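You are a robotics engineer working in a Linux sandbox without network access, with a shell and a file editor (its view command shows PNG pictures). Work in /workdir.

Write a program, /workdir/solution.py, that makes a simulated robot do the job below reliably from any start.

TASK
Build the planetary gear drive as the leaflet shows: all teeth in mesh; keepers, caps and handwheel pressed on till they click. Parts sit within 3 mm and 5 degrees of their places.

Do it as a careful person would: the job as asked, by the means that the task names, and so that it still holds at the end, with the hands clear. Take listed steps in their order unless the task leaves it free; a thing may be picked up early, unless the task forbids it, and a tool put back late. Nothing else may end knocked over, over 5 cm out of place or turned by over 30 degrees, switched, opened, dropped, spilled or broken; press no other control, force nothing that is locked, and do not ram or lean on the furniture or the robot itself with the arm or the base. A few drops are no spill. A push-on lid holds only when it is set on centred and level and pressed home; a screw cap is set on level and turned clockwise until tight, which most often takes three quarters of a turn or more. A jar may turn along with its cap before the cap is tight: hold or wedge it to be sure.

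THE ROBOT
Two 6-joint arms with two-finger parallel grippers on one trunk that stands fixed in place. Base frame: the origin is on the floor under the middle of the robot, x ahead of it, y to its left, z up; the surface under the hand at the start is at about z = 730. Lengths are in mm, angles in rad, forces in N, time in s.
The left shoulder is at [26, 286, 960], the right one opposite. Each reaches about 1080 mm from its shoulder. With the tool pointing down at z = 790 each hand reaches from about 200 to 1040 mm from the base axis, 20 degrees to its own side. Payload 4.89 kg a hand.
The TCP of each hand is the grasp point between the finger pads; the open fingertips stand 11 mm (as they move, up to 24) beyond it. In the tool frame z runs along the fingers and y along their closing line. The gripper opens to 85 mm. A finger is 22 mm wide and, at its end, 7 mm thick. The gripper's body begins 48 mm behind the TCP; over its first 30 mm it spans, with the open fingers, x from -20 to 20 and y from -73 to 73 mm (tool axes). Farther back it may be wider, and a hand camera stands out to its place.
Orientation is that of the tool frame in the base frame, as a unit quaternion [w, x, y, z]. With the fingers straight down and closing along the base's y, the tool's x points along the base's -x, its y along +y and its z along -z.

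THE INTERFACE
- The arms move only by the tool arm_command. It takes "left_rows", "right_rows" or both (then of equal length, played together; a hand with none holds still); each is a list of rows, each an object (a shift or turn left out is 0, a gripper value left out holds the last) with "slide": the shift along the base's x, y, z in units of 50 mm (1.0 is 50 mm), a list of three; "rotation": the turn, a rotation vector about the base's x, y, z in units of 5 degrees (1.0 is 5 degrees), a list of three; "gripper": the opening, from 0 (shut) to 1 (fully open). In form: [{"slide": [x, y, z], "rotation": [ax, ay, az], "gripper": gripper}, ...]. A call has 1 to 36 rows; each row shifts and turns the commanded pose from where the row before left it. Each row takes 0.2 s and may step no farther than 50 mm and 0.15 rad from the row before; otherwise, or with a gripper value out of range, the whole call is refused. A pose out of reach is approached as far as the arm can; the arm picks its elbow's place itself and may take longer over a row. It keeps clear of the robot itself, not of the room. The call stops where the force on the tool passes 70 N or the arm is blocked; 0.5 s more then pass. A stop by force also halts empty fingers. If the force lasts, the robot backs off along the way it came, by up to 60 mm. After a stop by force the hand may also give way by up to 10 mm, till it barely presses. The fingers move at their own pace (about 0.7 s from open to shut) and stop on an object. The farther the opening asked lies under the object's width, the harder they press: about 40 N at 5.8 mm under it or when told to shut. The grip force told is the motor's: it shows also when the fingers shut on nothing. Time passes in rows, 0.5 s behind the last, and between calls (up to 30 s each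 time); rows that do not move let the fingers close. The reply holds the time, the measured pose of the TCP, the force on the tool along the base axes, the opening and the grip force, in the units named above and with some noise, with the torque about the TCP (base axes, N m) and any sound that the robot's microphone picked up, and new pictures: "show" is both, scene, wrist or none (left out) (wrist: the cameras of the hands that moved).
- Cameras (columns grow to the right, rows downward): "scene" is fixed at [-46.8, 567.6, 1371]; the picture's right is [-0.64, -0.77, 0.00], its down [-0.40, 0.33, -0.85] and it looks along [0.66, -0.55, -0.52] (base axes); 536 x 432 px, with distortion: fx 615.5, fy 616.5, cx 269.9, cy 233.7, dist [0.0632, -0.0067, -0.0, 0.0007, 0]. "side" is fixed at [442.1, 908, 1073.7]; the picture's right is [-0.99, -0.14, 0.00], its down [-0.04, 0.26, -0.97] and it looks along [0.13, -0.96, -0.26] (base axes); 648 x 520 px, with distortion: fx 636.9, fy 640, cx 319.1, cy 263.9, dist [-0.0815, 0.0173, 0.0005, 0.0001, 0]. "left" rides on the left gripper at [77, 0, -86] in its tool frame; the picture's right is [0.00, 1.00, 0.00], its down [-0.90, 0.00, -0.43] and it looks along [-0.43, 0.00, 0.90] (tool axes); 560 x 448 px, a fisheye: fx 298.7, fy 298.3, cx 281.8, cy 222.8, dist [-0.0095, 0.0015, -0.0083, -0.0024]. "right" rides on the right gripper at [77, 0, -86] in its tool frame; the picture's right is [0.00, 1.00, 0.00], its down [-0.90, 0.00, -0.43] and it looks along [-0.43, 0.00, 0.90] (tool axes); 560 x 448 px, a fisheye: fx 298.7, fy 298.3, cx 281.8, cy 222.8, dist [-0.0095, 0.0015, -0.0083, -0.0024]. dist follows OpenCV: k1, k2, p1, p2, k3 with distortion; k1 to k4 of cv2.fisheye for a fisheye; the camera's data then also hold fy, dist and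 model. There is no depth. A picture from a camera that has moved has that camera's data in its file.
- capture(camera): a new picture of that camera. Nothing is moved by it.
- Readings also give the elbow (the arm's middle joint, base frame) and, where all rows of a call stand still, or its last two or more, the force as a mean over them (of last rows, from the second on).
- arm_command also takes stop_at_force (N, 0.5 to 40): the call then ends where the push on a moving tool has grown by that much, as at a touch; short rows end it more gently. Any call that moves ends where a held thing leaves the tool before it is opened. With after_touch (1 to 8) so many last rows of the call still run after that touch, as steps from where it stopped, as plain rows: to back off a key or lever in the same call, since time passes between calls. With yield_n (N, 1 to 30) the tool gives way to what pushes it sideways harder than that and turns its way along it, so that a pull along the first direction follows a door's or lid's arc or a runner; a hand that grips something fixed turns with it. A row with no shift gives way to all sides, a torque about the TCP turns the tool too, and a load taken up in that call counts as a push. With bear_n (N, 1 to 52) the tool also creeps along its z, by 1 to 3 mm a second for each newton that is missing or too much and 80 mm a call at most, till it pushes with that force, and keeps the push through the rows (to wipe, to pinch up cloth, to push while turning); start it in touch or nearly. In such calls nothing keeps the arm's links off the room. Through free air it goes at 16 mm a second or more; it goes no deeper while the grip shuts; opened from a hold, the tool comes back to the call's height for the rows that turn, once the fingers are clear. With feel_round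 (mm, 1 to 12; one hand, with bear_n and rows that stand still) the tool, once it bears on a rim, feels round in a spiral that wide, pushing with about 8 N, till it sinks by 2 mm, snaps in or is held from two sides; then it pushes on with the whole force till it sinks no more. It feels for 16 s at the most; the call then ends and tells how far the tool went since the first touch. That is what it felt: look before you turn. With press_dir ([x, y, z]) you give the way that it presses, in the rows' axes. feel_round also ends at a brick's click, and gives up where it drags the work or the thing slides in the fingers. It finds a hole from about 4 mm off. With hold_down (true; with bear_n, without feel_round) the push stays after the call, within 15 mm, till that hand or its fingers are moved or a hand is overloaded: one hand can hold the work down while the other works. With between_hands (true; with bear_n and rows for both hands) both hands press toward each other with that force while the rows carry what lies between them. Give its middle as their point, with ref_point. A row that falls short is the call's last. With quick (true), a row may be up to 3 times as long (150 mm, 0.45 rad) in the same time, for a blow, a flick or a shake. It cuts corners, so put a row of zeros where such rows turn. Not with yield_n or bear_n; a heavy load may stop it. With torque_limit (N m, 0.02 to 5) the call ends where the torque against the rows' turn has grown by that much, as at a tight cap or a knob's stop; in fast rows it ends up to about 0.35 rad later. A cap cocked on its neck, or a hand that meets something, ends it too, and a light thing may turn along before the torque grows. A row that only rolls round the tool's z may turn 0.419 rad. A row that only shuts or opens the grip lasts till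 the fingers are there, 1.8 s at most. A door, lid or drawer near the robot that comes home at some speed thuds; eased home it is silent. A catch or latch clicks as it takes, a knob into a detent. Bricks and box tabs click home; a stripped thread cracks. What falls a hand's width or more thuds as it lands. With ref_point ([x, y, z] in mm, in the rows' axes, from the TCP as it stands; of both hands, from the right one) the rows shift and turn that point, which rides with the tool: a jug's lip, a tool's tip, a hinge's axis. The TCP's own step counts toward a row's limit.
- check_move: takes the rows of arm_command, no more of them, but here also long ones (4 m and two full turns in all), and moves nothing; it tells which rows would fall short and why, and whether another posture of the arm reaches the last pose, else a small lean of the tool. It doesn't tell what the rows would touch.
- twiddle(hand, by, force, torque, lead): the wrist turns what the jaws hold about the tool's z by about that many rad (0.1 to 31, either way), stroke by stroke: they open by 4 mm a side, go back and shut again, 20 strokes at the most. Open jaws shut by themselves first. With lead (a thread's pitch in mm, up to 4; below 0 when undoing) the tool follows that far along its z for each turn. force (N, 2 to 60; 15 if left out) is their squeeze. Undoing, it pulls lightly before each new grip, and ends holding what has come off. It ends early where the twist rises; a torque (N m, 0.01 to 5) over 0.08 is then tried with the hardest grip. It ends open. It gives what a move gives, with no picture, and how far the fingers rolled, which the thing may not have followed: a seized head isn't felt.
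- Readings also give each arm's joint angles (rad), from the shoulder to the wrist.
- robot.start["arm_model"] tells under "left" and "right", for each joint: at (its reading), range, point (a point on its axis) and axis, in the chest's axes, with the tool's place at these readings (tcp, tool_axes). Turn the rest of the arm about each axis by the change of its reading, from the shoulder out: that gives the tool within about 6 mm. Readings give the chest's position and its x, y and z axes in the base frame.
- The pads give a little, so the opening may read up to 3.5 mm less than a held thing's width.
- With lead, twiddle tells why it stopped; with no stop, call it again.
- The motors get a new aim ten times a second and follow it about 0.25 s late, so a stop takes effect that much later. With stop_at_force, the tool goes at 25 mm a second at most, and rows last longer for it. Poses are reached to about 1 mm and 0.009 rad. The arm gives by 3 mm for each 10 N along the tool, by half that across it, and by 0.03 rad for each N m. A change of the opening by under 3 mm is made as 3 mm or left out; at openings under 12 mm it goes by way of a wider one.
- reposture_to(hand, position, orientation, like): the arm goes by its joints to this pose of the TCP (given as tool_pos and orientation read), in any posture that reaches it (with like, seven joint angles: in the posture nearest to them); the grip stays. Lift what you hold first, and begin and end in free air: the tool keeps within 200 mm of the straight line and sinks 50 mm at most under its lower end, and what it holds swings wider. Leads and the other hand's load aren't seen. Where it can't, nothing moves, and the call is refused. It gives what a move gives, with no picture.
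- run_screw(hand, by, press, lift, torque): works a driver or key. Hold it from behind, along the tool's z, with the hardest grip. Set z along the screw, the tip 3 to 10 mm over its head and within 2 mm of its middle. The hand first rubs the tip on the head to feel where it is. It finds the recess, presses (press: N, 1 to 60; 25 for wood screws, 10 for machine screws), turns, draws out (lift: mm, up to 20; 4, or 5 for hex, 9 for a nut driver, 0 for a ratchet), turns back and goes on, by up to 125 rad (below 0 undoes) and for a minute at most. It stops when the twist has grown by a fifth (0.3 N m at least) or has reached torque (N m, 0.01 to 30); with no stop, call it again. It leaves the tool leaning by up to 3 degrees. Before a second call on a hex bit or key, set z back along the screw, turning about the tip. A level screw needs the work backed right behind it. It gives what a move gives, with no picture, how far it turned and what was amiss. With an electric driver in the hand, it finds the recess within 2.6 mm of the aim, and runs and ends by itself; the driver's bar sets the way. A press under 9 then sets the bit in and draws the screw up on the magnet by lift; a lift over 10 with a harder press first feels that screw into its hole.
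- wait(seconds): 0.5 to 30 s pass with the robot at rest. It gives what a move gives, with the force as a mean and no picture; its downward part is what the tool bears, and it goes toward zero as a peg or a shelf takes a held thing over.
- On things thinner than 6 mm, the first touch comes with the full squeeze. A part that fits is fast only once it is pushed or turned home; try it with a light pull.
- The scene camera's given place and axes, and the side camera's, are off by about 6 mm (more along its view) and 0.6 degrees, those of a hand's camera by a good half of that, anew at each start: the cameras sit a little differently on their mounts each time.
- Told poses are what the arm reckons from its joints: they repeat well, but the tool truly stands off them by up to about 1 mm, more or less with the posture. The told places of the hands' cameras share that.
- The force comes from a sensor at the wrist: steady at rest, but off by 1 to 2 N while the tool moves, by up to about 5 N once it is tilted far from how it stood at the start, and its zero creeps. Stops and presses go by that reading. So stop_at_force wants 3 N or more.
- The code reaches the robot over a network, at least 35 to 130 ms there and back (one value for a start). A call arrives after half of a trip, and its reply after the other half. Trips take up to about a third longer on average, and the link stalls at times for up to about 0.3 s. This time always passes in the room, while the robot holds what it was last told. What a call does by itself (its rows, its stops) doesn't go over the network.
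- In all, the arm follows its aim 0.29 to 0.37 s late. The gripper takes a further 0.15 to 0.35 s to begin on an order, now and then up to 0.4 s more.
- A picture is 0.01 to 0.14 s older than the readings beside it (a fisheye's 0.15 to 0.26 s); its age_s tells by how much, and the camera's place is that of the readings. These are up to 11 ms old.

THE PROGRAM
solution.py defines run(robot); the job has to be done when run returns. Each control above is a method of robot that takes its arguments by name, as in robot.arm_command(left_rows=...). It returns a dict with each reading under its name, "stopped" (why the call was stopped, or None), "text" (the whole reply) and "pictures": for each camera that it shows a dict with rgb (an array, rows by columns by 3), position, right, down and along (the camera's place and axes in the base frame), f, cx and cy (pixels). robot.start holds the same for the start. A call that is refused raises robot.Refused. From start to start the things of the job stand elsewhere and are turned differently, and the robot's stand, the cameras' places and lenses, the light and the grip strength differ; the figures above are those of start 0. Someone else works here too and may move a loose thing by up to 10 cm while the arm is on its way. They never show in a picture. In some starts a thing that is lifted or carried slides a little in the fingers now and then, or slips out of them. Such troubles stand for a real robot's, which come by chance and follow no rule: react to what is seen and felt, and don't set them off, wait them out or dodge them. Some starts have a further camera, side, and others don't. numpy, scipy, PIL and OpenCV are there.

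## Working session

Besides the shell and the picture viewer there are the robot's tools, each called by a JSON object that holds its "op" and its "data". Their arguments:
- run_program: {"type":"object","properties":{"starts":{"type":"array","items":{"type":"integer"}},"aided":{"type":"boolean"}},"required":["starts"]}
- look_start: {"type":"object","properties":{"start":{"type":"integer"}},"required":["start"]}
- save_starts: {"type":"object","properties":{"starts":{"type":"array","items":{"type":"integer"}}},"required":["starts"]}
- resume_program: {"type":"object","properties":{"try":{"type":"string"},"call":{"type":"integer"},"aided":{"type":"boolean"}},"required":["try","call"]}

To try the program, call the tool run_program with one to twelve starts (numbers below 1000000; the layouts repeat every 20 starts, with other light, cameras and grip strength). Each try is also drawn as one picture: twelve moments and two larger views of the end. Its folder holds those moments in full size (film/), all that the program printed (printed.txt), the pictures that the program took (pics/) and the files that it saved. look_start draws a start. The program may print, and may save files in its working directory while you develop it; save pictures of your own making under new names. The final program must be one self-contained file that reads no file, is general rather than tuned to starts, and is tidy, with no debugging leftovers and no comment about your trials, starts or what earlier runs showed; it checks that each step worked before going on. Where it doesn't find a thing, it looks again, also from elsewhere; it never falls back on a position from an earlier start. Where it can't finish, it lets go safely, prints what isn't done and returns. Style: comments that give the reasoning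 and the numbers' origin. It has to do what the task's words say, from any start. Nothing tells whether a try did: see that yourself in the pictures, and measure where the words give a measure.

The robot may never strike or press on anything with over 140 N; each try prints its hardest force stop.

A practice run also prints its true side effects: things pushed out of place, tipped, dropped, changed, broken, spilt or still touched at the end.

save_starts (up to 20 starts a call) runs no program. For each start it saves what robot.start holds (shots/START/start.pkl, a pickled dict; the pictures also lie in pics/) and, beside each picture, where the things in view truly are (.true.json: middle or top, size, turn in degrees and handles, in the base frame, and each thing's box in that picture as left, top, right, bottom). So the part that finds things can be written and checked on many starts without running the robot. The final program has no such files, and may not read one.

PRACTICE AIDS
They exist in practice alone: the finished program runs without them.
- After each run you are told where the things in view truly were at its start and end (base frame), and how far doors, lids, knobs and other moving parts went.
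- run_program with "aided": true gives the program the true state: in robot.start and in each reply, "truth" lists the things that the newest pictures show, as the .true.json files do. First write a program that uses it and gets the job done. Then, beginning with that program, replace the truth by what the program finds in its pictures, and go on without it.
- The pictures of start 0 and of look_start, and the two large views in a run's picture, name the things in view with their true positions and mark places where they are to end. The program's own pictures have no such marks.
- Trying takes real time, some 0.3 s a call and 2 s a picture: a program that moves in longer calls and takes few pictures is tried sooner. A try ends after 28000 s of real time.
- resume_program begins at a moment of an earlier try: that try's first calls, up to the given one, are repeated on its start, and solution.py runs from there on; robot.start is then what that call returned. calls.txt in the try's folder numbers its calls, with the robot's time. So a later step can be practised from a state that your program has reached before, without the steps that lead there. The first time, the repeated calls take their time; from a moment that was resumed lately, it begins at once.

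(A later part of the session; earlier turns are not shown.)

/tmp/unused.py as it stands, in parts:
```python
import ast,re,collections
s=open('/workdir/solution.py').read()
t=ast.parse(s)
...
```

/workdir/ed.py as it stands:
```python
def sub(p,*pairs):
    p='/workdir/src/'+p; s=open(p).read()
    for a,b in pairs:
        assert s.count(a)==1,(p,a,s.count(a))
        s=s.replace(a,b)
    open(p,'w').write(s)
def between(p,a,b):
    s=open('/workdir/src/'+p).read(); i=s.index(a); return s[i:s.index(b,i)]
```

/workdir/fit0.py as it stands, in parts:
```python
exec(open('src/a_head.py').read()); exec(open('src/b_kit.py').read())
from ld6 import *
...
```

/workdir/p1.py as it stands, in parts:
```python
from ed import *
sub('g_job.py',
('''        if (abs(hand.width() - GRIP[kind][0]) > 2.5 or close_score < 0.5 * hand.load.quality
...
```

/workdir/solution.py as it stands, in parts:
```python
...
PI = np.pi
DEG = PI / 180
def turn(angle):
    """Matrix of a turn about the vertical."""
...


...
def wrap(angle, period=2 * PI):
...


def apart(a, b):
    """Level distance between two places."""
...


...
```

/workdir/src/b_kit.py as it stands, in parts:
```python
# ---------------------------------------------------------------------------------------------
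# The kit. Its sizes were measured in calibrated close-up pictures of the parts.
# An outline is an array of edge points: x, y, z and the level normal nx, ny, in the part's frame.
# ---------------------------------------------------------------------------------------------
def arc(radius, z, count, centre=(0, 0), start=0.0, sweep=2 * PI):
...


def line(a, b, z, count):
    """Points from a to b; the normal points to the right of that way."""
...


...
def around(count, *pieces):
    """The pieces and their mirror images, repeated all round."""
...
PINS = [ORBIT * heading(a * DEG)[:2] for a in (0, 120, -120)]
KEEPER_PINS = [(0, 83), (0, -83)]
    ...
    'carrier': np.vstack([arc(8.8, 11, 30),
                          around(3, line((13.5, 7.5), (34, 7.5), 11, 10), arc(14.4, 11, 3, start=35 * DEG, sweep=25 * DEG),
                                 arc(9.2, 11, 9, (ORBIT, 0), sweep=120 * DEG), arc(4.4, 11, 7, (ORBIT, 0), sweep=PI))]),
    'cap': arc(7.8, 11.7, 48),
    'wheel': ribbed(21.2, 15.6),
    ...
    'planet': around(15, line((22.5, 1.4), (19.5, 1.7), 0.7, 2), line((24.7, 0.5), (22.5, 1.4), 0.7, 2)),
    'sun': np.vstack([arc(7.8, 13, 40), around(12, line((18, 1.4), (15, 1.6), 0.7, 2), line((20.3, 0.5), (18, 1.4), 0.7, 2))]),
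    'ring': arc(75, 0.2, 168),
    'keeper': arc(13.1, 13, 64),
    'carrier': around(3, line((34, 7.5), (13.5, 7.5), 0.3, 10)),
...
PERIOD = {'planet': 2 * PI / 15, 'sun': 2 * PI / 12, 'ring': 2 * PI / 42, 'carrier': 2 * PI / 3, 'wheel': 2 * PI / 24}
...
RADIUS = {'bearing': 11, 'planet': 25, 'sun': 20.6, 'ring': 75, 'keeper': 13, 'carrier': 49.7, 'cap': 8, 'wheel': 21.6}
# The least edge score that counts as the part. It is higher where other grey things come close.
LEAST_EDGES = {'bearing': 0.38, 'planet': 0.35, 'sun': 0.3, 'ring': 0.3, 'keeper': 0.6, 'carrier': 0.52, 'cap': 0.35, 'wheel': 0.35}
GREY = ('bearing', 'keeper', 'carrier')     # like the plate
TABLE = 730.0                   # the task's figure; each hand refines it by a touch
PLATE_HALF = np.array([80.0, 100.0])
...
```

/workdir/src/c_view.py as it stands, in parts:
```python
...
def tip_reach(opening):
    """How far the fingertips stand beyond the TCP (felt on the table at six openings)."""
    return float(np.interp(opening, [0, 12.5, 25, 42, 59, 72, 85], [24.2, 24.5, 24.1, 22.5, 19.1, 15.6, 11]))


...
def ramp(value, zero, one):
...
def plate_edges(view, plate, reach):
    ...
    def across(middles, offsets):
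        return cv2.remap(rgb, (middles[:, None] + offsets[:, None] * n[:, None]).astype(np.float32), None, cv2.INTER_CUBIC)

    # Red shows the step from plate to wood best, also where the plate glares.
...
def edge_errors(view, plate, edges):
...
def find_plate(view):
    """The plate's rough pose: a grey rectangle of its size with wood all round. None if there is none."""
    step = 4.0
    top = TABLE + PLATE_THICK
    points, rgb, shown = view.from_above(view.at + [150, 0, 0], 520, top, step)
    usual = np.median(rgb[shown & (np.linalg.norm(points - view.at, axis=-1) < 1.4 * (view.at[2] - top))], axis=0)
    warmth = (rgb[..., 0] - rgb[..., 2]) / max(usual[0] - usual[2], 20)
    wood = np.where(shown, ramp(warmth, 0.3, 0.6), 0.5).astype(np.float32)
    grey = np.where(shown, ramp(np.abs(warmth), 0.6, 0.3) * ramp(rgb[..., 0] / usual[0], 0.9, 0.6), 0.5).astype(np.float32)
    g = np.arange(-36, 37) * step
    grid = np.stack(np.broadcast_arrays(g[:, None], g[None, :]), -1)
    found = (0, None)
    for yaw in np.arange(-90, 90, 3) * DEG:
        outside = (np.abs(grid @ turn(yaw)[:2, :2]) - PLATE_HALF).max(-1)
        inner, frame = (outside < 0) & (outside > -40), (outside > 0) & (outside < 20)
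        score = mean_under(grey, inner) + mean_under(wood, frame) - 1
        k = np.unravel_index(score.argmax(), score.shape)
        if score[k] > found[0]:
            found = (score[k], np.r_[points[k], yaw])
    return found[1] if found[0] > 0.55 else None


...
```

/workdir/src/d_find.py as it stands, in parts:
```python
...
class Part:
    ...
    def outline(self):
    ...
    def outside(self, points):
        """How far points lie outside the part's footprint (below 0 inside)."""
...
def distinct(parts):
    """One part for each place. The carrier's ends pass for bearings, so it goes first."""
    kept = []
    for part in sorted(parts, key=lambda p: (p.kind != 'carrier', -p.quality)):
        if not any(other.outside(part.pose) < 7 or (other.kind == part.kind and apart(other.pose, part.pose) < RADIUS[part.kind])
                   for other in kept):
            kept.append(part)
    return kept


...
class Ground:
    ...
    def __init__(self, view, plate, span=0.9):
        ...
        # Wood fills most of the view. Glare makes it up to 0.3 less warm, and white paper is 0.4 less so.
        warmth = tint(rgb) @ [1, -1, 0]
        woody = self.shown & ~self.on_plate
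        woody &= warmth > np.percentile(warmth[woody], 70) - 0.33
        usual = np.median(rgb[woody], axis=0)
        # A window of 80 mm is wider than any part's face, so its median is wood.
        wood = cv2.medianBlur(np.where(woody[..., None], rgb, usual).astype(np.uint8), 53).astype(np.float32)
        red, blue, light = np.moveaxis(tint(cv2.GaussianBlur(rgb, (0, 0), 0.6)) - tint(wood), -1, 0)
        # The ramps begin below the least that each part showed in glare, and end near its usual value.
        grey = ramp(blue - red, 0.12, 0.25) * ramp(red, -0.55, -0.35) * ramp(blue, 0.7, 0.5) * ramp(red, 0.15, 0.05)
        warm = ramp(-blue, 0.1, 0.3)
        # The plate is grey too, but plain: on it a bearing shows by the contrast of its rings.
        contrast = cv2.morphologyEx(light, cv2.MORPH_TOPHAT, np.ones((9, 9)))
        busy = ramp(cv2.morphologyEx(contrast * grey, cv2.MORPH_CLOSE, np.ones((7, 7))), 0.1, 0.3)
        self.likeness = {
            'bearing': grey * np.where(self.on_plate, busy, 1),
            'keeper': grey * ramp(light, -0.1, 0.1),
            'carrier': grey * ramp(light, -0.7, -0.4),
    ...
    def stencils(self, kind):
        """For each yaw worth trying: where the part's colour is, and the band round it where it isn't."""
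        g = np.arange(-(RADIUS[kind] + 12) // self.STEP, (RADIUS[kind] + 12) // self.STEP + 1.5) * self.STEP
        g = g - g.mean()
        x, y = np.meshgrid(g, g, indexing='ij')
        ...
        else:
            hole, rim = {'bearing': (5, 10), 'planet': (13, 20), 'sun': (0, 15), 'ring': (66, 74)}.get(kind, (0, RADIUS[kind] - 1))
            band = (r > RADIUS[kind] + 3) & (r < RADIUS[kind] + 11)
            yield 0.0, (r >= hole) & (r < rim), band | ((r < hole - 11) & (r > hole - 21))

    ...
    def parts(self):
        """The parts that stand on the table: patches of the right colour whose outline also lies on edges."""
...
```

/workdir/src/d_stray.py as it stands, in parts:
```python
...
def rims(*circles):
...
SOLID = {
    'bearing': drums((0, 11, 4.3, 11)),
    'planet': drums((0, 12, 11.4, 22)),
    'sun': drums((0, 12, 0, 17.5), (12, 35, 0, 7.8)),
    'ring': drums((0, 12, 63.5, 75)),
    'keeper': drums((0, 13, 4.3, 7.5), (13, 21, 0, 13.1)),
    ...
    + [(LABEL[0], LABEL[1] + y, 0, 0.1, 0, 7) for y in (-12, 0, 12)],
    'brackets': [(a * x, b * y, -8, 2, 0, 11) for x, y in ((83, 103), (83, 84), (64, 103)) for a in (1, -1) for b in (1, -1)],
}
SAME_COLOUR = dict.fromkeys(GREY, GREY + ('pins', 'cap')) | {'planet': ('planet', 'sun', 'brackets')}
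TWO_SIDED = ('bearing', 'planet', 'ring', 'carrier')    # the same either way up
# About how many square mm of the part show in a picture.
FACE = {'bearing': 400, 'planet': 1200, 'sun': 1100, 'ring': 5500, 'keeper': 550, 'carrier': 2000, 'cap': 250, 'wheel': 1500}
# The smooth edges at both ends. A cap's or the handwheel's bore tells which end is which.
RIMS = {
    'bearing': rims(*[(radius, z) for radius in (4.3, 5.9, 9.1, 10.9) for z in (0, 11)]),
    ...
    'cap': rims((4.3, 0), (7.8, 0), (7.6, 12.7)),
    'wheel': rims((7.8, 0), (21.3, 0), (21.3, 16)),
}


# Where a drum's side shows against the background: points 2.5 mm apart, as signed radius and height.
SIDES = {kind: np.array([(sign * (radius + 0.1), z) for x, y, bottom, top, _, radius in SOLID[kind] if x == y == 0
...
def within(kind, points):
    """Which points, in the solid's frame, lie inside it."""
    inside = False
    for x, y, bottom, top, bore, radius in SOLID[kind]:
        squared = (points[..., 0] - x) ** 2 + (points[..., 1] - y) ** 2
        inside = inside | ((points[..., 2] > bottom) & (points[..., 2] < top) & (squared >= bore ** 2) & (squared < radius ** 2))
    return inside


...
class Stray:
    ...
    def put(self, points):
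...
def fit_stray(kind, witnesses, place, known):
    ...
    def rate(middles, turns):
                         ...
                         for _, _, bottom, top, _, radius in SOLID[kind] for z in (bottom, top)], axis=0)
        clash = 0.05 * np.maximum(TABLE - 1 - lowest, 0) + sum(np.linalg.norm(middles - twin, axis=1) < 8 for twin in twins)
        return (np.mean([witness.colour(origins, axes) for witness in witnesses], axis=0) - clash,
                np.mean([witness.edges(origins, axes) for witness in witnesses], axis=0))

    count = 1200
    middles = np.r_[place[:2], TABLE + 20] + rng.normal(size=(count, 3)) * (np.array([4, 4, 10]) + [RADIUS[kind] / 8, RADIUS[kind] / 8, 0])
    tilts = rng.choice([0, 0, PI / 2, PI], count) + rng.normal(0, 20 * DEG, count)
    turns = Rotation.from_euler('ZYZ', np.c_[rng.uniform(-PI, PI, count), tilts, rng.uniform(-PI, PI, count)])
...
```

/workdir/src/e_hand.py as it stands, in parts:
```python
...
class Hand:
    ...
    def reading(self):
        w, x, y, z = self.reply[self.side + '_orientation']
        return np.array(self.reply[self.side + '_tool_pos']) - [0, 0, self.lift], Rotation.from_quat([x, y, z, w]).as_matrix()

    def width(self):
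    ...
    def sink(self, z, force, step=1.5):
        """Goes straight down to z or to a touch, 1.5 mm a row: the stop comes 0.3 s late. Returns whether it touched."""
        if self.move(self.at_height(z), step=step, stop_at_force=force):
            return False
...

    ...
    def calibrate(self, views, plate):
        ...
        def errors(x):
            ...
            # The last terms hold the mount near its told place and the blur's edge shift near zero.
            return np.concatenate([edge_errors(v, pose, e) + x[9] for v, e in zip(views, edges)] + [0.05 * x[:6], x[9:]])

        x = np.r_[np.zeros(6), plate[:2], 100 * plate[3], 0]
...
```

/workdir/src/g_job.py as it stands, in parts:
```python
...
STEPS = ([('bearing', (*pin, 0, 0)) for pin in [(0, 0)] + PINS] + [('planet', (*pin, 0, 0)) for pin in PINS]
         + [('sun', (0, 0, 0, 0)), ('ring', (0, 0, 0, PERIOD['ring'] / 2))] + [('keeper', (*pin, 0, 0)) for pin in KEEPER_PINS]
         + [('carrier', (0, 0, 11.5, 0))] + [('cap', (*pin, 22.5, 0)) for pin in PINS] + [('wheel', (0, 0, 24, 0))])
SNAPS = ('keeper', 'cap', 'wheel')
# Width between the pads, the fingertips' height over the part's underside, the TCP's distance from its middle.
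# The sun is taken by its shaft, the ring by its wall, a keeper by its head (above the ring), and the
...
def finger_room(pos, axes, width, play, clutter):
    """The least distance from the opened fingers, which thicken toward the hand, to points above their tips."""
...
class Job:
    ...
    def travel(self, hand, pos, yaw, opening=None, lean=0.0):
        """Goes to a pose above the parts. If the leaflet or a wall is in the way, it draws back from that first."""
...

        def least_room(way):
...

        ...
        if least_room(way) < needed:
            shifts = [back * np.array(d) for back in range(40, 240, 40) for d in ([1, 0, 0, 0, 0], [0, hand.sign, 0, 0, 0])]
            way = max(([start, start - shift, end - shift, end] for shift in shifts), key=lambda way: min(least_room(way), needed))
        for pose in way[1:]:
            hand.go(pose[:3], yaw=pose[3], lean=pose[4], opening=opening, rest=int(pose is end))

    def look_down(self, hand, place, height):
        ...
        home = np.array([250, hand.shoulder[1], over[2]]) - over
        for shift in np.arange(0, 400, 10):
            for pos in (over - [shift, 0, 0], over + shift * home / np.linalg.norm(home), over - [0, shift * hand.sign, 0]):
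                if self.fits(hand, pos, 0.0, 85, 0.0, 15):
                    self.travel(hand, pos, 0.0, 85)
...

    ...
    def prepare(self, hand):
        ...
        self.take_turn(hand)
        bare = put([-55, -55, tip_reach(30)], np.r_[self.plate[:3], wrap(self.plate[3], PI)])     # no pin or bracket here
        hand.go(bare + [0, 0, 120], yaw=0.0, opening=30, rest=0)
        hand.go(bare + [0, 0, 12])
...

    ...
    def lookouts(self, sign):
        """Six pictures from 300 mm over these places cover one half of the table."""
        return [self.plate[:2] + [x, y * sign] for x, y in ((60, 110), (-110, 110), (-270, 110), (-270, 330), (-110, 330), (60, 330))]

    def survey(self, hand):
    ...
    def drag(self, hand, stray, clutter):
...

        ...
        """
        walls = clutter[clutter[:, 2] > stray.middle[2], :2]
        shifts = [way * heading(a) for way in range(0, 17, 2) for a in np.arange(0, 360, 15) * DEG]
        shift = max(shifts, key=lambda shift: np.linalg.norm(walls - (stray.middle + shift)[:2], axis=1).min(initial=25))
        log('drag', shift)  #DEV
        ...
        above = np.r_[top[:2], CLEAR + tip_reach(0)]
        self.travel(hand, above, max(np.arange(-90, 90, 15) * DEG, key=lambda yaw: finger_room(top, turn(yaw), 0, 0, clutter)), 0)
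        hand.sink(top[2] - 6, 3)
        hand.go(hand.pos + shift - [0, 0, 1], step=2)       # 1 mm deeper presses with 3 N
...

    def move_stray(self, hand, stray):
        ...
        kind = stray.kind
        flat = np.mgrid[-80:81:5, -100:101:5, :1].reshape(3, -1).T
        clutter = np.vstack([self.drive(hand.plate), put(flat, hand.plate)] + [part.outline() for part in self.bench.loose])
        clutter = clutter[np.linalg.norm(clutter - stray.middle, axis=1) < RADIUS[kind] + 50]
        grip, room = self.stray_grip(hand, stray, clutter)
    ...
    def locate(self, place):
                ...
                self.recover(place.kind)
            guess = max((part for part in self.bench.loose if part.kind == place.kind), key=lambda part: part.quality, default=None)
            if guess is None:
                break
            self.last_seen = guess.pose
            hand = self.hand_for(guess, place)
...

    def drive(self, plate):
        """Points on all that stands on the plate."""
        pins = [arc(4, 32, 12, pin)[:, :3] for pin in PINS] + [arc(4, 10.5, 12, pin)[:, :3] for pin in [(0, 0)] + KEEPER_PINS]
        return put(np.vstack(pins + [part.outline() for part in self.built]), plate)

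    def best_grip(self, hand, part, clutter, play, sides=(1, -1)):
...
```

```bash
cd /workdir && cat > /tmp/e2.py <<'EOF'
import sys; sys.path.insert(0,'/workdir')
from ed import *
sub('b_kit.py',
('''                          around(3, line((13.5, 7.5), (34, 7.5), 11, 10), arc(14.4, 11, 3, start=35 * DEG, sweep=25 * DEG),
''','''                          around(3, line((13.5, 7.5), (34, 7.5), 11, 10),
                                 arc(14.4, 11, 3, start=35 * DEG, sweep=25 * DEG),
'''),
('''    'sun': np.vstack([arc(7.8, 13, 40), around(12, line((18, 1.4), (15, 1.6), 0.7, 2), line((20.3, 0.5), (18, 1.4), 0.7, 2))]),
''','''    'sun': np.vstack([arc(7.8, 13, 40),
                      around(12, line((18, 1.4), (15, 1.6), 0.7, 2), line((20.3, 0.5), (18, 1.4), 0.7, 2))]),
'''),
('''LEAST_EDGES = {'bearing': 0.38, 'planet': 0.35, 'sun': 0.3, 'ring': 0.3, 'keeper': 0.6, 'carrier': 0.52, 'cap': 0.35, 'wheel': 0.35}
''','''LEAST_EDGES = {'bearing': 0.38, 'planet': 0.35, 'sun': 0.3, 'ring': 0.3,
               'keeper': 0.6, 'carrier': 0.52, 'cap': 0.35, 'wheel': 0.35}
'''),
('''# The kit. Its sizes were measured in calibrated close-up pictures of the parts.
''','''# The kit. Its sizes are those of the parts in calibrated close-up pictures.
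'''))
sub('c_view.py',
('''        return cv2.remap(rgb, (middles[:, None] + offsets[:, None] * n[:, None]).astype(np.float32), None, cv2.INTER_CUBIC)
''','''        return cv2.remap(rgb, np.float32(middles[:, None] + offsets[:, None] * n[:, None]), None, cv2.INTER_CUBIC)
'''),
('''    wood = np.where(shown, ramp(warmth, 0.3, 0.6), 0.5).astype(np.float32)
    grey = np.where(shown, ramp(np.abs(warmth), 0.6, 0.3) * ramp(rgb[..., 0] / usual[0], 0.9, 0.6), 0.5).astype(np.float32)
''','''    wood = np.float32(np.where(shown, ramp(warmth, 0.3, 0.6), 0.5))
    grey = np.float32(np.where(shown, ramp(np.abs(warmth), 0.6, 0.3) * ramp(rgb[..., 0] / usual[0], 0.9, 0.6), 0.5))
'''),
('''    """How far the fingertips stand beyond the TCP (felt on the table at six openings)."""
''','''    """How far the fingertips stand beyond the TCP: they swing on an arc, from the task's 24 mm to its 11 mm."""
'''))
sub('d_find.py',
('''        if not any(other.outside(part.pose) < 7 or (other.kind == part.kind and apart(other.pose, part.pose) < RADIUS[part.kind])
                   for other in kept):
''','''        if not any(other.outside(part.pose) < 7
                   or (other.kind == part.kind and apart(other.pose, part.pose) < RADIUS[part.kind]) for other in kept):
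'''),
('''            hole, rim = {'bearing': (5, 10), 'planet': (13, 20), 'sun': (0, 15), 'ring': (66, 74)}.get(kind, (0, RADIUS[kind] - 1))
''','''            faces = {'bearing': (5, 10), 'planet': (13, 20), 'sun': (0, 15), 'ring': (66, 74)}
            hole, rim = faces.get(kind, (0, RADIUS[kind] - 1))
'''),
('''        # The ramps begin below the least that each part showed in glare, and end near its usual value.
''','''        # Each ramp runs from the part's colour when glare washes it out to its colour in plain light.
'''))
sub('d_stray.py',
('''    'brackets': [(a * x, b * y, -8, 2, 0, 11) for x, y in ((83, 103), (83, 84), (64, 103)) for a in (1, -1) for b in (1, -1)],
''','''    'brackets': [(a * x, b * y, -8, 2, 0, 11)
                 for x, y in ((83, 103), (83, 84), (64, 103)) for a in (1, -1) for b in (1, -1)],
'''),
('''FACE = {'bearing': 400, 'planet': 1200, 'sun': 1100, 'ring': 5500, 'keeper': 550, 'carrier': 2000, 'cap': 250, 'wheel': 1500}
''','''FACE = {'bearing': 400, 'planet': 1200, 'sun': 1100, 'ring': 5500,
        'keeper': 550, 'carrier': 2000, 'cap': 250, 'wheel': 1500}
'''),
('''    inside = False
    for x, y, bottom, top, bore, radius in SOLID[kind]:
''','''    inside, z = False, points[..., 2]
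    for x, y, bottom, top, bore, radius in SOLID[kind]:
'''),
('''        inside = inside | ((points[..., 2] > bottom) & (points[..., 2] < top) & (squared >= bore ** 2) & (squared < radius ** 2))
''','''        inside = inside | ((z > bottom) & (z < top) & (squared >= bore ** 2) & (squared < radius ** 2))
'''),
('''        clash = 0.05 * np.maximum(TABLE - 1 - lowest, 0) + sum(np.linalg.norm(middles - twin, axis=1) < 8 for twin in twins)
''','''        # It can't lie in the table, nor where another of its kind is known to be.
        clash = 0.05 * np.maximum(TABLE - 1 - lowest, 0)
        clash += sum(np.linalg.norm(middles - twin, axis=1) < 8 for twin in twins)
'''),
('''    count = 1200
    middles = np.r_[place[:2], TABLE + 20] + rng.normal(size=(count, 3)) * (np.array([4, 4, 10]) + [RADIUS[kind] / 8, RADIUS[kind] / 8, 0])
''','''    count, spread = 1200, 4 + RADIUS[kind] / 8
    middles = np.r_[place[:2], TABLE + 20] + rng.normal(size=(count, 3)) * [spread, spread, 10]
'''),
('''    'wheel': rims((7.8, 0), (21.3, 0), (21.3, 16)),
}


''','''    'wheel': rims((7.8, 0), (21.3, 0), (21.3, 16)),
}
'''))
sub('e_hand.py',
('''        return np.array(self.reply[self.side + '_tool_pos']) - [0, 0, self.lift], Rotation.from_quat([x, y, z, w]).as_matrix()
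''','''        pos = np.array(self.reply[self.side + '_tool_pos']) - [0, 0, self.lift]
        return pos, Rotation.from_quat([x, y, z, w]).as_matrix()
'''),
('''        """Goes straight down to z or to a touch, 1.5 mm a row: the stop comes 0.3 s late. Returns whether it touched."""
''','''        """Goes down to z or to a touch, in short rows since the stop comes 0.3 s late. Returns whether it touched."""
'''),
('''            return np.concatenate([edge_errors(v, pose, e) + x[9] for v, e in zip(views, edges)] + [0.05 * x[:6], x[9:]])
''','''            return np.hstack([edge_errors(v, pose, e) + x[9] for v, e in zip(views, edges)] + [0.05 * x[:6], x[9:]])
'''))
sub('g_job.py',
('''         + [('sun', (0, 0, 0, 0)), ('ring', (0, 0, 0, PERIOD['ring'] / 2))] + [('keeper', (*pin, 0, 0)) for pin in KEEPER_PINS]
         + [('carrier', (0, 0, 11.5, 0))] + [('cap', (*pin, 22.5, 0)) for pin in PINS] + [('wheel', (0, 0, 24, 0))])
''','''         + [('sun', (0, 0, 0, 0)), ('ring', (0, 0, 0, PERIOD['ring'] / 2))]
         + [('keeper', (*pin, 0, 0)) for pin in KEEPER_PINS] + [('carrier', (0, 0, 11.5, 0))]
         + [('cap', (*pin, 22.5, 0)) for pin in PINS] + [('wheel', (0, 0, 24, 0))])
'''),
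('''            shifts = [back * np.array(d) for back in range(40, 240, 40) for d in ([1, 0, 0, 0, 0], [0, hand.sign, 0, 0, 0])]
            way = max(([start, start - shift, end - shift, end] for shift in shifts), key=lambda way: min(least_room(way), needed))
''','''            ahead, outward = np.eye(5)[0], hand.sign * np.eye(5)[1]
            detours = [[start, start - back * d, end - back * d, end] for back in range(40, 240, 40) for d in (ahead, outward)]
            way = max(detours, key=lambda way: min(least_room(way), needed))
'''.replace("detours = [[start, start - back * d, end - back * d, end] for back in range(40, 240, 40) for d in (ahead, outward)]",
"detours = [[start, start - back * d, end - back * d, end]\n                       for back in range(40, 240, 40) for d in (ahead, outward)]")),
('''        for shift in np.arange(0, 400, 10):
            for pos in (over - [shift, 0, 0], over + shift * home / np.linalg.norm(home), over - [0, shift * hand.sign, 0]):
''','''        ways = np.array([[-1, 0, 0], home / np.linalg.norm(home), [0, -hand.sign, 0]])
        for shift in np.arange(0, 400, 10):
            for pos in over + shift * ways:
'''),
('''        bare = put([-55, -55, tip_reach(30)], np.r_[self.plate[:3], wrap(self.plate[3], PI)])     # no pin or bracket here
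''','''        # No pin or bracket stands here, whichever end of the plate this is.
        bare = put([-55, -55, tip_reach(30)], np.r_[self.plate[:3], wrap(self.plate[3], PI)])
'''),
('''        return [self.plate[:2] + [x, y * sign] for x, y in ((60, 110), (-110, 110), (-270, 110), (-270, 330), (-110, 330), (60, 330))]
''','''        shifts = (60, 110), (-110, 110), (-270, 110), (-270, 330), (-110, 330), (60, 330)
        return [self.plate[:2] + [x, y * sign] for x, y in shifts]
'''),
('''        walls = clutter[clutter[:, 2] > stray.middle[2], :2]
''','''        walls = (clutter[clutter[:, 2] > stray.middle[2]] - stray.middle)[:, :2]
'''),
('''np.linalg.norm(walls - (stray.middle + shift)[:2], axis=1)''','''np.linalg.norm(walls - shift[:2], axis=1)'''),
('''        self.travel(hand, above, max(np.arange(-90, 90, 15) * DEG, key=lambda yaw: finger_room(top, turn(yaw), 0, 0, clutter)), 0)
''','''        yaw = max(np.arange(-90, 90, 15) * DEG, key=lambda yaw: finger_room(top, turn(yaw), 0, 0, clutter))
        self.travel(hand, above, yaw, 0)
'''),
('''        flat = np.mgrid[-80:81:5, -100:101:5, :1].reshape(3, -1).T
        clutter = np.vstack([self.drive(hand.plate), put(flat, hand.plate)] + [part.outline() for part in self.bench.loose])
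''','''        plate = put(np.mgrid[-80:81:5, -100:101:5, :1].reshape(3, -1).T, hand.plate)
        clutter = np.vstack([self.drive(hand.plate), plate] + [part.outline() for part in self.bench.loose])
'''),
('''            guess = max((part for part in self.bench.loose if part.kind == place.kind), key=lambda part: part.quality, default=None)
            if guess is None:
                break
''','''            choice = [part for part in self.bench.loose if part.kind == place.kind]
            if not choice:
                break
            guess = max(choice, key=lambda part: part.quality)
'''),
('''        pins = [arc(4, 32, 12, pin)[:, :3] for pin in PINS] + [arc(4, 10.5, 12, pin)[:, :3] for pin in [(0, 0)] + KEEPER_PINS]
        return put(np.vstack(pins + [part.outline() for part in self.built]), plate)
''','''        pins = [arc(4, 32, 12, pin) for pin in PINS] + [arc(4, 10.5, 12, pin) for pin in [(0, 0)] + KEEPER_PINS]
        return put(np.vstack([np.vstack(pins)[:, :3]] + [part.outline() for part in self.built]), plate)
'''))
EOF
python3 /tmp/e2.py && python3 build.py final && python3 /tmp/unused.py && awk 'length($0)>120 {print FILENAME": "FNR": "length($0)}' solution.py; cp solution.py keep/final_026.py; rm -rf keep/src_026; cp -r src keep/src_026
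```

```text
never read: ['_', '__init__', 'run']
undefined: []
```

{"op": "run_program", "data": {"starts": [40,41,42,43,44,45,46,47,48,49]}}

```text
start 40: the program ran to its end; ended at 619 s after 336 calls; force stops 0; side effects: none; picture: runs/026_start40/film.png
truly, at the start (base frame, mm): ball bearing middle [614.0, 181.0, 735.0], turned 120.0 degrees; ball bearing middle [763.0, -56.0, 735.0], turned -80.0 degrees; ball bearing middle [479.0, 104.0, 735.0], turned -42.0 degrees; ball bearing middle [447.0, -228.0, 735.0], turned -120.0 degrees; planet gear middle [589.0, -167.0, 736.0], turned 30.0 degrees; planet gear middle [793.0, 72.0, 736.0], turned 77.0 degrees; planet gear middle [716.0, 351.0, 736.0], turned 88.0 degrees; sun gear middle [503.0, 266.0, 747.0], turned 26.0 degrees; ring gear middle [743.0, 214.0, 736.0], turned -100.0 degrees; planet carrier middle [719.0, -325.0, 735.0], turned -110.0 degrees; pin cap middle [515.0, 40.0, 736.0], turned -169.0 degrees; pin cap middle [473.0, 13.0, 736.0], turned -160.0 degrees; pin cap middle [766.0, -233.0, 736.0], turned 82.0 degrees; ribbed handwheel middle [752.0, -167.0, 738.0], turned -95.0 degrees; ring keeper middle [620.0, -332.0, 740.0], turned -124.0 degrees; ring keeper middle [815.0, -216.0, 740.0], turned 174.0 degrees
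truly, at the end (base frame, mm): ball bearing middle [666.0, 10.0, 743.0], turned 119.0 degrees; ball bearing middle [605.0, -25.0, 743.0], turned -70.0 degrees; ball bearing middle [625.0, 10.0, 743.0], turned -41.0 degrees; ball bearing middle [605.0, 45.0, 743.0], turned -130.0 degrees; planet gear middle [605.0, -25.0, 744.0], turned 48.0 degrees; planet gear middle [605.0, 45.0, 744.0], turned 48.0 degrees; planet gear middle [666.0, 10.0, 744.0], turned 96.0 degrees; sun gear middle [625.0, 10.0, 755.0], turned 31.0 degrees; ring gear middle [626.0, 10.0, 744.0], turned -129.0 degrees; planet carrier middle [636.0, 10.0, 754.0], turned -90.0 degrees; pin cap middle [605.0, 45.0, 767.0], turned -170.0 degrees; pin cap middle [666.0, 10.0, 767.0], turned -159.0 degrees; pin cap middle [605.0, -25.0, 767.0], turned 82.0 degrees; ribbed handwheel middle [625.0, 10.0, 770.0], turned -92.0 degrees; ring keeper middle [625.0, 93.0, 749.0], turned -124.0 degrees; ring keeper middle [625.0, -73.0, 749.0], turned 174.0 degrees
The drive is built.

start 41: the program ran to its end; ended at 699 s after 386 calls; force stops 0; side effects: none; picture: runs/026_start41/film.png
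truly, at the start (base frame, mm): ball bearing middle [513.0, -186.0, 735.0], turned -128.0 degrees; ball bearing middle [664.0, -240.0, 735.0], turned 57.0 degrees; ball bearing middle [474.0, -284.0, 735.0], turned -63.0 degrees; ball bearing middle [410.0, -217.0, 735.0], turned 85.0 degrees; planet gear middle [294.0, 194.0, 736.0], turned -163.0 degrees; planet gear middle [333.0, 102.0, 736.0], turned 97.0 degrees; planet gear middle [510.0, 167.0, 736.0], turned 71.0 degrees; sun gear middle [656.0, 159.0, 747.0], turned -122.0 degrees; ring gear middle [691.0, 322.0, 736.0], turned -101.0 degrees; planet carrier middle [729.0, -58.0, 735.0], turned 179.0 degrees; pin cap middle [536.0, -269.0, 736.0], turned 118.0 degrees; pin cap middle [803.0, -250.0, 736.0], turned -54.0 degrees; pin cap middle [415.0, 112.0, 736.0], turned -138.0 degrees; ribbed handwheel middle [601.0, -151.0, 738.0], turned -119.0 degrees; ring keeper middle [594.0, -280.0, 740.0], turned 64.0 degrees; ring keeper middle [447.0, -17.0, 740.0], turned -142.0 degrees
truly, at the end (base frame, mm): ball bearing middle [555.0, -25.0, 743.0], turned -135.0 degrees; ball bearing middle [555.0, 45.0, 743.0], turned 48.0 degrees; ball bearing middle [576.0, 10.0, 743.0], turned -65.0 degrees; ball bearing middle [616.0, 10.0, 743.0], turned 84.0 degrees; planet gear middle [556.0, -25.0, 744.0], turned -144.0 degrees; planet gear middle [616.0, 10.0, 744.0], turned 96.0 degrees; planet gear middle [556.0, 45.0, 744.0], turned 24.0 degrees; sun gear middle [576.0, 10.0, 755.0], turned -119.0 degrees; ring gear middle [576.0, 10.0, 744.0], turned -77.0 degrees; planet carrier middle [571.0, 1.0, 754.0], turned 150.0 degrees; pin cap middle [555.0, 45.0, 767.0], turned 118.0 degrees; pin cap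 middle [555.0, -25.0, 767.0], turned -63.0 degrees; pin cap middle [616.0, 10.0, 767.0], turned -138.0 degrees; ribbed handwheel middle [576.0, 10.0, 770.0], turned -121.0 degrees; ring keeper middle [575.0, 93.0, 749.0], turned 63.0 degrees; ring keeper middle [575.0, -73.0, 749.0], turned -142.0 degrees
Step 4: the bearing is no longer where it was seen.
Step 9: the ring slid in the fingers.
The drive is built.

start 42: the program ran to its end; ended at 615 s after 344 calls; force stops 0; side effects: none; picture: runs/026_start42/film.png
truly, at the start (base frame, mm): ball bearing middle [781.0, -62.0, 735.0], turned 33.0 degrees; ball bearing middle [772.0, -13.0, 735.0], turned -8.0 degrees; ball bearing middle [604.0, -222.0, 735.0], turned -132.0 degrees; ball bearing middle [636.0, -140.0, 735.0], turned -150.0 degrees; planet gear middle [387.0, 35.0, 736.0], turned -47.0 degrees; planet gear middle [442.0, -135.0, 736.0], turned -80.0 degrees; planet gear middle [575.0, 211.0, 736.0], turned 47.0 degrees; sun gear middle [316.0, 117.0, 747.0], turned 136.0 degrees; ring gear middle [766.0, 225.0, 736.0], turned -90.0 degrees; planet carrier middle [785.0, 91.0, 735.0], turned -6.0 degrees; pin cap middle [469.0, -359.0, 736.0], turned -159.0 degrees; pin cap middle [680.0, -146.0, 736.0], turned 34.0 degrees; pin cap middle [508.0, -230.0, 736.0], turned -72.0 degrees; ribbed handwheel middle [770.0, -167.0, 738.0], turned 171.0 degrees; ring keeper middle [691.0, -189.0, 740.0], turned 69.0 degrees; ring keeper middle [761.0, -241.0, 740.0], turned 93.0 degrees
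truly, at the end (base frame, mm): ball bearing middle [605.0, 45.0, 743.0], turned 24.0 degrees; ball bearing middle [605.0, -25.0, 743.0], turned 2.0 degrees; ball bearing middle [666.0, 10.0, 743.0], turned -131.0 degrees; ball bearing middle [625.0, 10.0, 743.0], turned -150.0 degrees; planet gear middle [666.0, 10.0, 744.0], turned -49.0 degrees; planet gear middle [605.0, 44.0, 744.0], turned -97.0 degrees; planet gear middle [606.0, -25.0, 744.0], turned 71.0 degrees; sun gear middle [625.0, 10.0, 755.0], turned 152.0 degrees; ring gear middle [625.0, 10.0, 744.0], turned -112.0 degrees; planet carrier middle [620.0, 19.0, 754.0], turned 30.0 degrees; pin cap middle [605.0, -25.0, 767.0], turned -159.0 degrees; pin cap middle [666.0, 10.0, 767.0], turned 34.0 degrees; pin cap middle [605.0, 45.0, 767.0], turned -72.0 degrees; ribbed handwheel middle [625.0, 10.0, 770.0], turned 178.0 degrees; ring keeper middle [625.0, 93.0, 749.0], turned 70.0 degrees; ring keeper middle [625.0, -73.0, 749.0], turned 93.0 degrees
The drive is built.

start 43: the program ran to its end; ended at 677 s after 354 calls; force stops 0; side effects: none; picture: runs/026_start43/film.png
truly, at the start (base frame, mm): ball bearing middle [614.0, 175.0, 735.0], turned -1.0 degrees; ball bearing middle [656.0, -128.0, 735.0], turned -48.0 degrees; ball bearing middle [492.0, -117.0, 735.0], turned 101.0 degrees; ball bearing middle [450.0, -179.0, 735.0], turned -157.0 degrees; planet gear middle [451.0, -36.0, 736.0], turned -47.0 degrees; planet gear middle [504.0, 247.0, 736.0], turned 107.0 degrees; planet gear middle [591.0, 285.0, 736.0], turned 126.0 degrees; sun gear middle [387.0, 89.0, 747.0], turned 99.0 degrees; ring gear middle [732.0, 252.0, 736.0], turned -94.0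 degrees; planet carrier middle [787.0, -83.0, 735.0], turned -180.0 degrees; pin cap middle [550.0, -196.0, 736.0], turned 50.0 degrees; pin cap middle [727.0, -229.0, 736.0], turned -17.0 degrees; pin cap middle [706.0, -273.0, 736.0], turned 7.0 degrees; ribbed handwheel middle [802.0, -211.0, 738.0], turned -86.0 degrees; ring keeper middle [452.0, 53.0, 740.0], turned -110.0 degrees; ring keeper middle [639.0, -211.0, 740.0], turned 21.0 degrees
truly, at the end (base frame, mm): ball bearing middle [605.0, 45.0, 743.0], turned -23.0 degrees; ball bearing middle [666.0, 10.0, 743.0], turned -49.0 degrees; ball bearing middle [626.0, 10.0, 743.0], turned 100.0 degrees; ball bearing middle [606.0, -25.0, 743.0], turned -146.0 degrees; planet gear middle [606.0, 45.0, 744.0], turned -73.0 degrees; planet gear middle [606.0, -25.0, 744.0], turned 119.0 degrees; planet gear middle [666.0, 10.0, 744.0], turned 120.0 degrees; sun gear middle [626.0, 10.0, 755.0], turned 92.0 degrees; ring gear middle [626.0, 10.0, 744.0], turned -120.0 degrees; planet carrier middle [621.0, 1.0, 754.0], turned 150.0 degrees; pin cap middle [605.0, -25.0, 767.0], turned 50.0 degrees; pin cap middle [666.0, 10.0, 767.0], turned -17.0 degrees; pin cap middle [605.0, 45.0, 767.0], turned 7.0 degrees; ribbed handwheel middle [626.0, 10.0, 770.0], turned -92.0 degrees; ring keeper middle [625.0, 93.0, 749.0], turned -110.0 degrees; ring keeper middle [626.0, -73.0, 749.0], turned 21.0 degrees
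Step 3: the fingers closed to 14 mm on the bearing.
The drive is built.

start 44: the program ran to its end; ended at 579 s after 334 calls; force stops 0; side effects: none; picture: runs/026_start44/film.png
truly, at the start (base frame, mm): ball bearing middle [447.0, -16.0, 735.0], turned -76.0 degrees; ball bearing middle [553.0, -146.0, 735.0], turned 38.0 degrees; ball bearing middle [699.0, -25.0, 735.0], turned -8.0 degrees; ball bearing middle [570.0, -259.0, 735.0], turned -23.0 degrees; planet gear middle [548.0, 168.0, 736.0], turned 70.0 degrees; planet gear middle [529.0, 266.0, 736.0], turned 119.0 degrees; planet gear middle [739.0, 46.0, 736.0], turned 126.0 degrees; sun gear middle [733.0, 354.0, 747.0], turned -59.0 degrees; ring gear middle [708.0, 220.0, 736.0], turned -94.0 degrees; planet carrier middle [732.0, -209.0, 735.0], turned 89.0 degrees; pin cap middle [591.0, -311.0, 736.0], turned -120.0 degrees; pin cap middle [686.0, -315.0, 736.0], turned -167.0 degrees; pin cap middle [732.0, -70.0, 736.0], turned -180.0 degrees; ribbed handwheel middle [507.0, -415.0, 738.0], turned -99.0 degrees; ring keeper middle [520.0, -318.0, 740.0], turned 1.0 degrees; ring keeper middle [497.0, -182.0, 740.0], turned 136.0 degrees
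truly, at the end (base frame, mm): ball bearing middle [616.0, 10.0, 743.0], turned -76.0 degrees; ball bearing middle [575.0, 10.0, 743.0], turned 37.0 degrees; ball bearing middle [556.0, -25.0, 743.0], turned 1.0 degrees; ball bearing middle [556.0, 45.0, 743.0], turned -33.0 degrees; planet gear middle [556.0, -25.0, 744.0], turned 97.0 degrees; planet gear middle [556.0, 45.0, 744.0], turned 96.0 degrees; planet gear middle [616.0, 10.0, 744.0], turned 120.0 degrees; sun gear middle [575.0, 11.0, 755.0], turned -61.0 degrees; ring gear middle [576.0, 10.0, 744.0], turned -68.0 degrees; planet carrier middle [570.0, 19.0, 754.0], turned 30.0 degrees; pin cap middle [616.0, 10.0, 767.0], turned -120.0 degrees; pin cap middle [555.0, -25.0, 767.0], turned -167.0 degrees; pin cap middle [555.0, 45.0, 767.0], turned -180.0 degrees; ribbed handwheel middle [575.0, 11.0, 770.0], turned -93.0 degrees; ring keeper middle [575.0, 93.0, 749.0], turned 1.0 degrees; ring keeper middle [576.0, -73.0, 749.0], turned 136.0 degrees
The drive is built.

start 45: the program ran to its end; ended at 700 s after 371 calls; force stops 0; side effects: none; picture: runs/026_start45/film.png
truly, at the start (base frame, mm): ball bearing middle [442.0, 50.0, 735.0], turned -158.0 degrees; ball bearing middle [546.0, -361.0, 735.0], turned -44.0 degrees; ball bearing middle [430.0, -425.0, 735.0], turned 77.0 degrees; ball bearing middle [569.0, -199.0, 735.0], turned 95.0 degrees; planet gear middle [432.0, 208.0, 736.0], turned -14.0 degrees; planet gear middle [557.0, 316.0, 736.0], turned 60.0 degrees; planet gear middle [501.0, -93.0, 736.0], turned -172.0 degrees; sun gear middle [798.0, 102.0, 747.0], turned -131.0 degrees; ring gear middle [724.0, 256.0, 736.0], turned 43.0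 degrees; planet carrier middle [778.0, -287.0, 735.0], turned -97.0 degrees; pin cap middle [427.0, -115.0, 736.0], turned 37.0 degrees; pin cap middle [613.0, -205.0, 736.0], turned -72.0 degrees; pin cap middle [670.0, -247.0, 736.0], turned 13.0 degrees; ribbed handwheel middle [570.0, -292.0, 738.0], turned -143.0 degrees; ring keeper middle [812.0, -168.0, 740.0], turned 144.0 degrees; ring keeper middle [755.0, -183.0, 740.0], turned 159.0 degrees
truly, at the end (base frame, mm): ball bearing middle [666.0, -40.0, 743.0], turned -157.0 degrees; ball bearing middle [625.0, -40.0, 743.0], turned -44.0 degrees; ball bearing middle [605.0, -75.0, 743.0], turned 88.0 degrees; ball bearing middle [605.0, -5.0, 743.0], turned 86.0 degrees; planet gear middle [666.0, -40.0, 744.0], turned -24.0 degrees; planet gear middle [605.0, -5.0, 744.0], turned 48.0 degrees; planet gear middle [605.0, -75.0, 744.0], turned -142.0 degrees; sun gear middle [624.0, -40.0, 755.0], turned -121.0 degrees; ring gear middle [626.0, -41.0, 744.0], turned 69.0 degrees; planet carrier middle [635.0, -40.0, 754.0], turned -90.0 degrees; pin cap middle [605.0, -75.0, 767.0], turned 37.0 degrees; pin cap middle [665.0, -40.0, 767.0], turned -72.0 degrees; pin cap middle [605.0, -5.0, 767.0], turned 12.0 degrees; ribbed handwheel middle [624.0, -40.0, 770.0], turned -137.0 degrees; ring keeper middle [625.0, -123.0, 749.0], turned 144.0 degrees; ring keeper middle [625.0, 43.0, 749.0], turned 159.0 degrees
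Step 12: the carrier slid in the fingers.
The drive is built.

start 46: the program ran to its end; ended at 670 s after 353 calls; force stops 0; side effects: none; picture: runs/026_start46/film.png
truly, at the start (base frame, mm): ball bearing middle [465.0, -126.0, 735.0], turned 116.0 degrees; ball bearing middle [577.0, -356.0, 735.0], turned -91.0 degrees; ball bearing middle [778.0, -314.0, 735.0], turned 62.0 degrees; ball bearing middle [595.0, -272.0, 735.0], turned 23.0 degrees; planet gear middle [733.0, 353.0, 736.0], turned 67.0 degrees; planet gear middle [649.0, 392.0, 736.0], turned -107.0 degrees; planet gear middle [551.0, 223.0, 736.0], turned -103.0 degrees; sun gear middle [462.0, -64.0, 747.0], turned 145.0 degrees; ring gear middle [766.0, 225.0, 736.0], turned -90.0 degrees; planet carrier middle [691.0, -312.0, 735.0], turned 20.0 degrees; pin cap middle [434.0, 22.0, 736.0], turned 132.0 degrees; pin cap middle [784.0, 16.0, 736.0], turned 124.0 degrees; pin cap middle [735.0, -149.0, 736.0], turned 156.0 degrees; ribbed handwheel middle [625.0, -433.0, 738.0], turned 48.0 degrees; ring keeper middle [492.0, 15.0, 740.0], turned 25.0 degrees; ring keeper middle [762.0, 117.0, 740.0], turned -87.0 degrees
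truly, at the end (base frame, mm): ball bearing middle [626.0, 11.0, 743.0], turned 114.0 degrees; ball bearing middle [605.0, 45.0, 743.0], turned -101.0 degrees; ball bearing middle [605.0, -25.0, 743.0], turned 76.0 degrees; ball bearing middle [666.0, 11.0, 743.0], turned 21.0 degrees; planet gear middle [666.0, 11.0, 744.0], turned 71.0 degrees; planet gear middle [605.0, -25.0, 744.0], turned -96.0 degrees; planet gear middle [605.0, 45.0, 744.0], turned -121.0 degrees; sun gear middle [626.0, 11.0, 755.0], turned 152.0 degrees; ring gear middle [625.0, 11.0, 744.0], turned -112.0 degrees; planet carrier middle [620.0, 19.0, 754.0], turned 30.0 degrees; pin cap middle [666.0, 11.0, 767.0], turned 131.0 degrees; pin cap middle [605.0, -25.0, 767.0], turned 124.0 degrees; pin cap middle [605.0, 46.0, 767.0], turned 157.0 degrees; ribbed handwheel middle [626.0, 11.0, 770.0], turned 43.0 degrees; ring keeper middle [625.0, -72.0, 749.0], turned 26.0 degrees; ring keeper middle [625.0, 94.0, 749.0], turned -87.0 degrees
The drive is built.

start 47: the program ran to its end; ended at 650 s after 358 calls; force stops 0; side effects: none; picture: runs/026_start47/film.png
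truly, at the start (base frame, mm): ball bearing middle [367.0, -313.0, 735.0], turned -48.0 degrees; ball bearing middle [687.0, 30.0, 735.0], turned -93.0 degrees; ball bearing middle [413.0, -212.0, 735.0], turned 13.0 degrees; ball bearing middle [608.0, -370.0, 735.0], turned -163.0 degrees; planet gear middle [527.0, 286.0, 736.0], turned -7.0 degrees; planet gear middle [353.0, 254.0, 736.0], turned 161.0 degrees; planet gear middle [362.0, 106.0, 736.0], turned 132.0 degrees; sun gear middle [377.0, 351.0, 747.0], turned -5.0 degrees; ring gear middle [673.0, 277.0, 736.0], turned 32.0 degrees; planet carrier middle [667.0, -195.0, 735.0], turned -47.0 degrees; pin cap middle [328.0, -240.0, 736.0], turned 82.0 degrees; pin cap middle [556.0, -245.0, 736.0], turned -119.0 degrees; pin cap middle [542.0, -132.0, 736.0], turned -155.0 degrees; ribbed handwheel middle [481.0, -245.0, 738.0], turned -141.0 degrees; ring keeper middle [744.0, 66.0, 740.0], turned 56.0 degrees; ring keeper middle [484.0, -174.0, 740.0], turned -46.0 degrees
truly, at the end (base frame, mm): ball bearing middle [616.0, 10.0, 743.0], turned -52.0 degrees; ball bearing middle [554.0, 45.0, 743.0], turned -96.0 degrees; ball bearing middle [574.0, 10.0, 743.0], turned 16.0 degrees; ball bearing middle [555.0, -25.0, 743.0], turned -153.0 degrees; planet gear middle [616.0, 10.0, 744.0], turned 0.0 degrees; planet gear middle [555.0, -26.0, 744.0], turned -167.0 degrees; planet gear middle [554.0, 45.0, 744.0], turned 118.0 degrees; sun gear middle [574.0, 10.0, 755.0], turned 1.0 degrees; ring gear middle [576.0, 10.0, 744.0], turned 60.0 degrees; planet carrier middle [585.0, 10.0, 754.0], turned -90.0 degrees; pin cap middle [555.0, -25.0, 767.0], turned 81.0 degrees; pin cap middle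 [554.0, 45.0, 767.0], turned -119.0 degrees; pin cap middle [615.0, 10.0, 767.0], turned -156.0 degrees; ribbed handwheel middle [574.0, 10.0, 770.0], turned -137.0 degrees; ring keeper middle [575.0, -73.0, 749.0], turned 57.0 degrees; ring keeper middle [575.0, 93.0, 749.0], turned -46.0 degrees
Step 5: the planet is no longer where it was seen.
The drive is built.

start 48: the program ran to its end; ended at 638 s after 350 calls; force stops 0; side effects: none; picture: runs/026_start48/film.png
truly, at the start (base frame, mm): ball bearing middle [505.0, -298.0, 735.0], turned 115.0 degrees; ball bearing middle [875.0, -226.0, 735.0], turned -148.0 degrees; ball bearing middle [802.0, -152.0, 735.0], turned 151.0 degrees; ball bearing middle [829.0, -250.0, 735.0], turned -51.0 degrees; planet gear middle [621.0, 213.0, 736.0], turned 78.0 degrees; planet gear middle [673.0, 351.0, 736.0], turned -135.0 degrees; planet gear middle [581.0, 93.0, 736.0], turned 39.0 degrees; sun gear middle [894.0, 65.0, 747.0], turned -90.0 degrees; ring gear middle [842.0, 282.0, 736.0], turned 80.0 degrees; planet carrier middle [623.0, -206.0, 735.0], turned 179.0 degrees; pin cap middle [836.0, 132.0, 736.0], turned -9.0 degrees; pin cap middle [831.0, -334.0, 736.0], turned 170.0 degrees; pin cap middle [548.0, -90.0, 736.0], turned 128.0 degrees; ribbed handwheel middle [704.0, -379.0, 738.0], turned -50.0 degrees; ring keeper middle [745.0, -169.0, 740.0], turned 170.0 degrees; ring keeper middle [571.0, -2.0, 740.0], turned 6.0 degrees
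truly, at the end (base frame, mm): ball bearing middle [726.0, 10.0, 743.0], turned 113.0 degrees; ball bearing middle [706.0, -25.0, 743.0], turned -139.0 degrees; ball bearing middle [705.0, 46.0, 743.0], turned 141.0 degrees; ball bearing middle [766.0, 11.0, 743.0], turned -51.0 degrees; planet gear middle [706.0, 46.0, 744.0], turned 48.0 degrees; planet gear middle [766.0, 10.0, 744.0], turned -144.0 degrees; planet gear middle [706.0, -25.0, 744.0], turned 71.0 degrees; sun gear middle [726.0, 10.0, 755.0], turned -90.0 degrees; ring gear middle [726.0, 10.0, 744.0], turned 51.0 degrees; planet carrier middle [721.0, 1.0, 754.0], turned 150.0 degrees; pin cap middle [705.0, -25.0, 767.0], turned -9.0 degrees; pin cap middle [705.0, 45.0, 767.0], turned 170.0 degrees; pin cap middle [766.0, 10.0, 767.0], turned 127.0 degrees; ribbed handwheel middle [726.0, 10.0, 770.0], turned -47.0 degrees; ring keeper middle [725.0, 93.0, 749.0], turned 171.0 degrees; ring keeper middle [725.0, -73.0, 749.0], turned 6.0 degrees
Step 10: the keeper is no longer where it was seen.
The drive is built.

start 49: the program ran to its end; ended at 636 s after 356 calls; force stops 0; side effects: none; picture: runs/026_start49/film.png
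truly, at the start (base frame, mm): ball bearing middle [770.0, -17.0, 735.0], turned -91.0 degrees; ball bearing middle [475.0, 36.0, 735.0], turned 33.0 degrees; ball bearing middle [623.0, -365.0, 735.0], turned 91.0 degrees; ball bearing middle [460.0, -320.0, 735.0], turned 165.0 degrees; planet gear middle [784.0, 54.0, 736.0], turned -160.0 degrees; planet gear middle [477.0, 211.0, 736.0], turned 31.0 degrees; planet gear middle [544.0, 368.0, 736.0], turned -15.0 degrees; sun gear middle [482.0, 96.0, 747.0], turned -113.0 degrees; ring gear middle [746.0, 222.0, 736.0], turned -92.0 degrees; planet carrier middle [770.0, -139.0, 735.0], turned -89.0 degrees; pin cap middle [518.0, -207.0, 736.0], turned -58.0 degrees; pin cap middle [691.0, -260.0, 736.0], turned -18.0 degrees; pin cap middle [470.0, -281.0, 736.0], turned 14.0 degrees; ribbed handwheel middle [593.0, -212.0, 738.0], turned -54.0 degrees; ring keeper middle [820.0, -57.0, 740.0], turned 117.0 degrees; ring keeper middle [771.0, -244.0, 740.0], turned -172.0 degrees
truly, at the end (base frame, mm): ball bearing middle [605.0, -25.0, 743.0], turned -82.0 degrees; ball bearing middle [665.0, 10.0, 743.0], turned 34.0 degrees; ball bearing middle [605.0, 45.0, 743.0], turned 81.0 degrees; ball bearing middle [625.0, 10.0, 743.0], turned 135.0 degrees; planet gear middle [604.0, 45.0, 744.0], turned 169.0 degrees; planet gear middle [605.0, -24.0, 744.0], turned 45.0 degrees; planet gear middle [666.0, 11.0, 744.0], turned -24.0 degrees; sun gear middle [625.0, 10.0, 755.0], turned -119.0 degrees; ring gear middle [624.0, 11.0, 744.0], turned -120.0 degrees; planet carrier middle [635.0, 10.0, 754.0], turned -90.0 degrees; pin cap middle [605.0, 45.0, 767.0], turned -59.0 degrees; pin cap middle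 [605.0, -25.0, 767.0], turned -19.0 degrees; pin cap middle [666.0, 10.0, 767.0], turned 14.0 degrees; ribbed handwheel middle [625.0, 10.0, 770.0], turned -46.0 degrees; ring keeper middle [625.0, 93.0, 749.0], turned 118.0 degrees; ring keeper middle [625.0, -73.0, 749.0], turned -171.0 degrees
Step 6: the planet is no longer where it was seen.
The drive is built.
```

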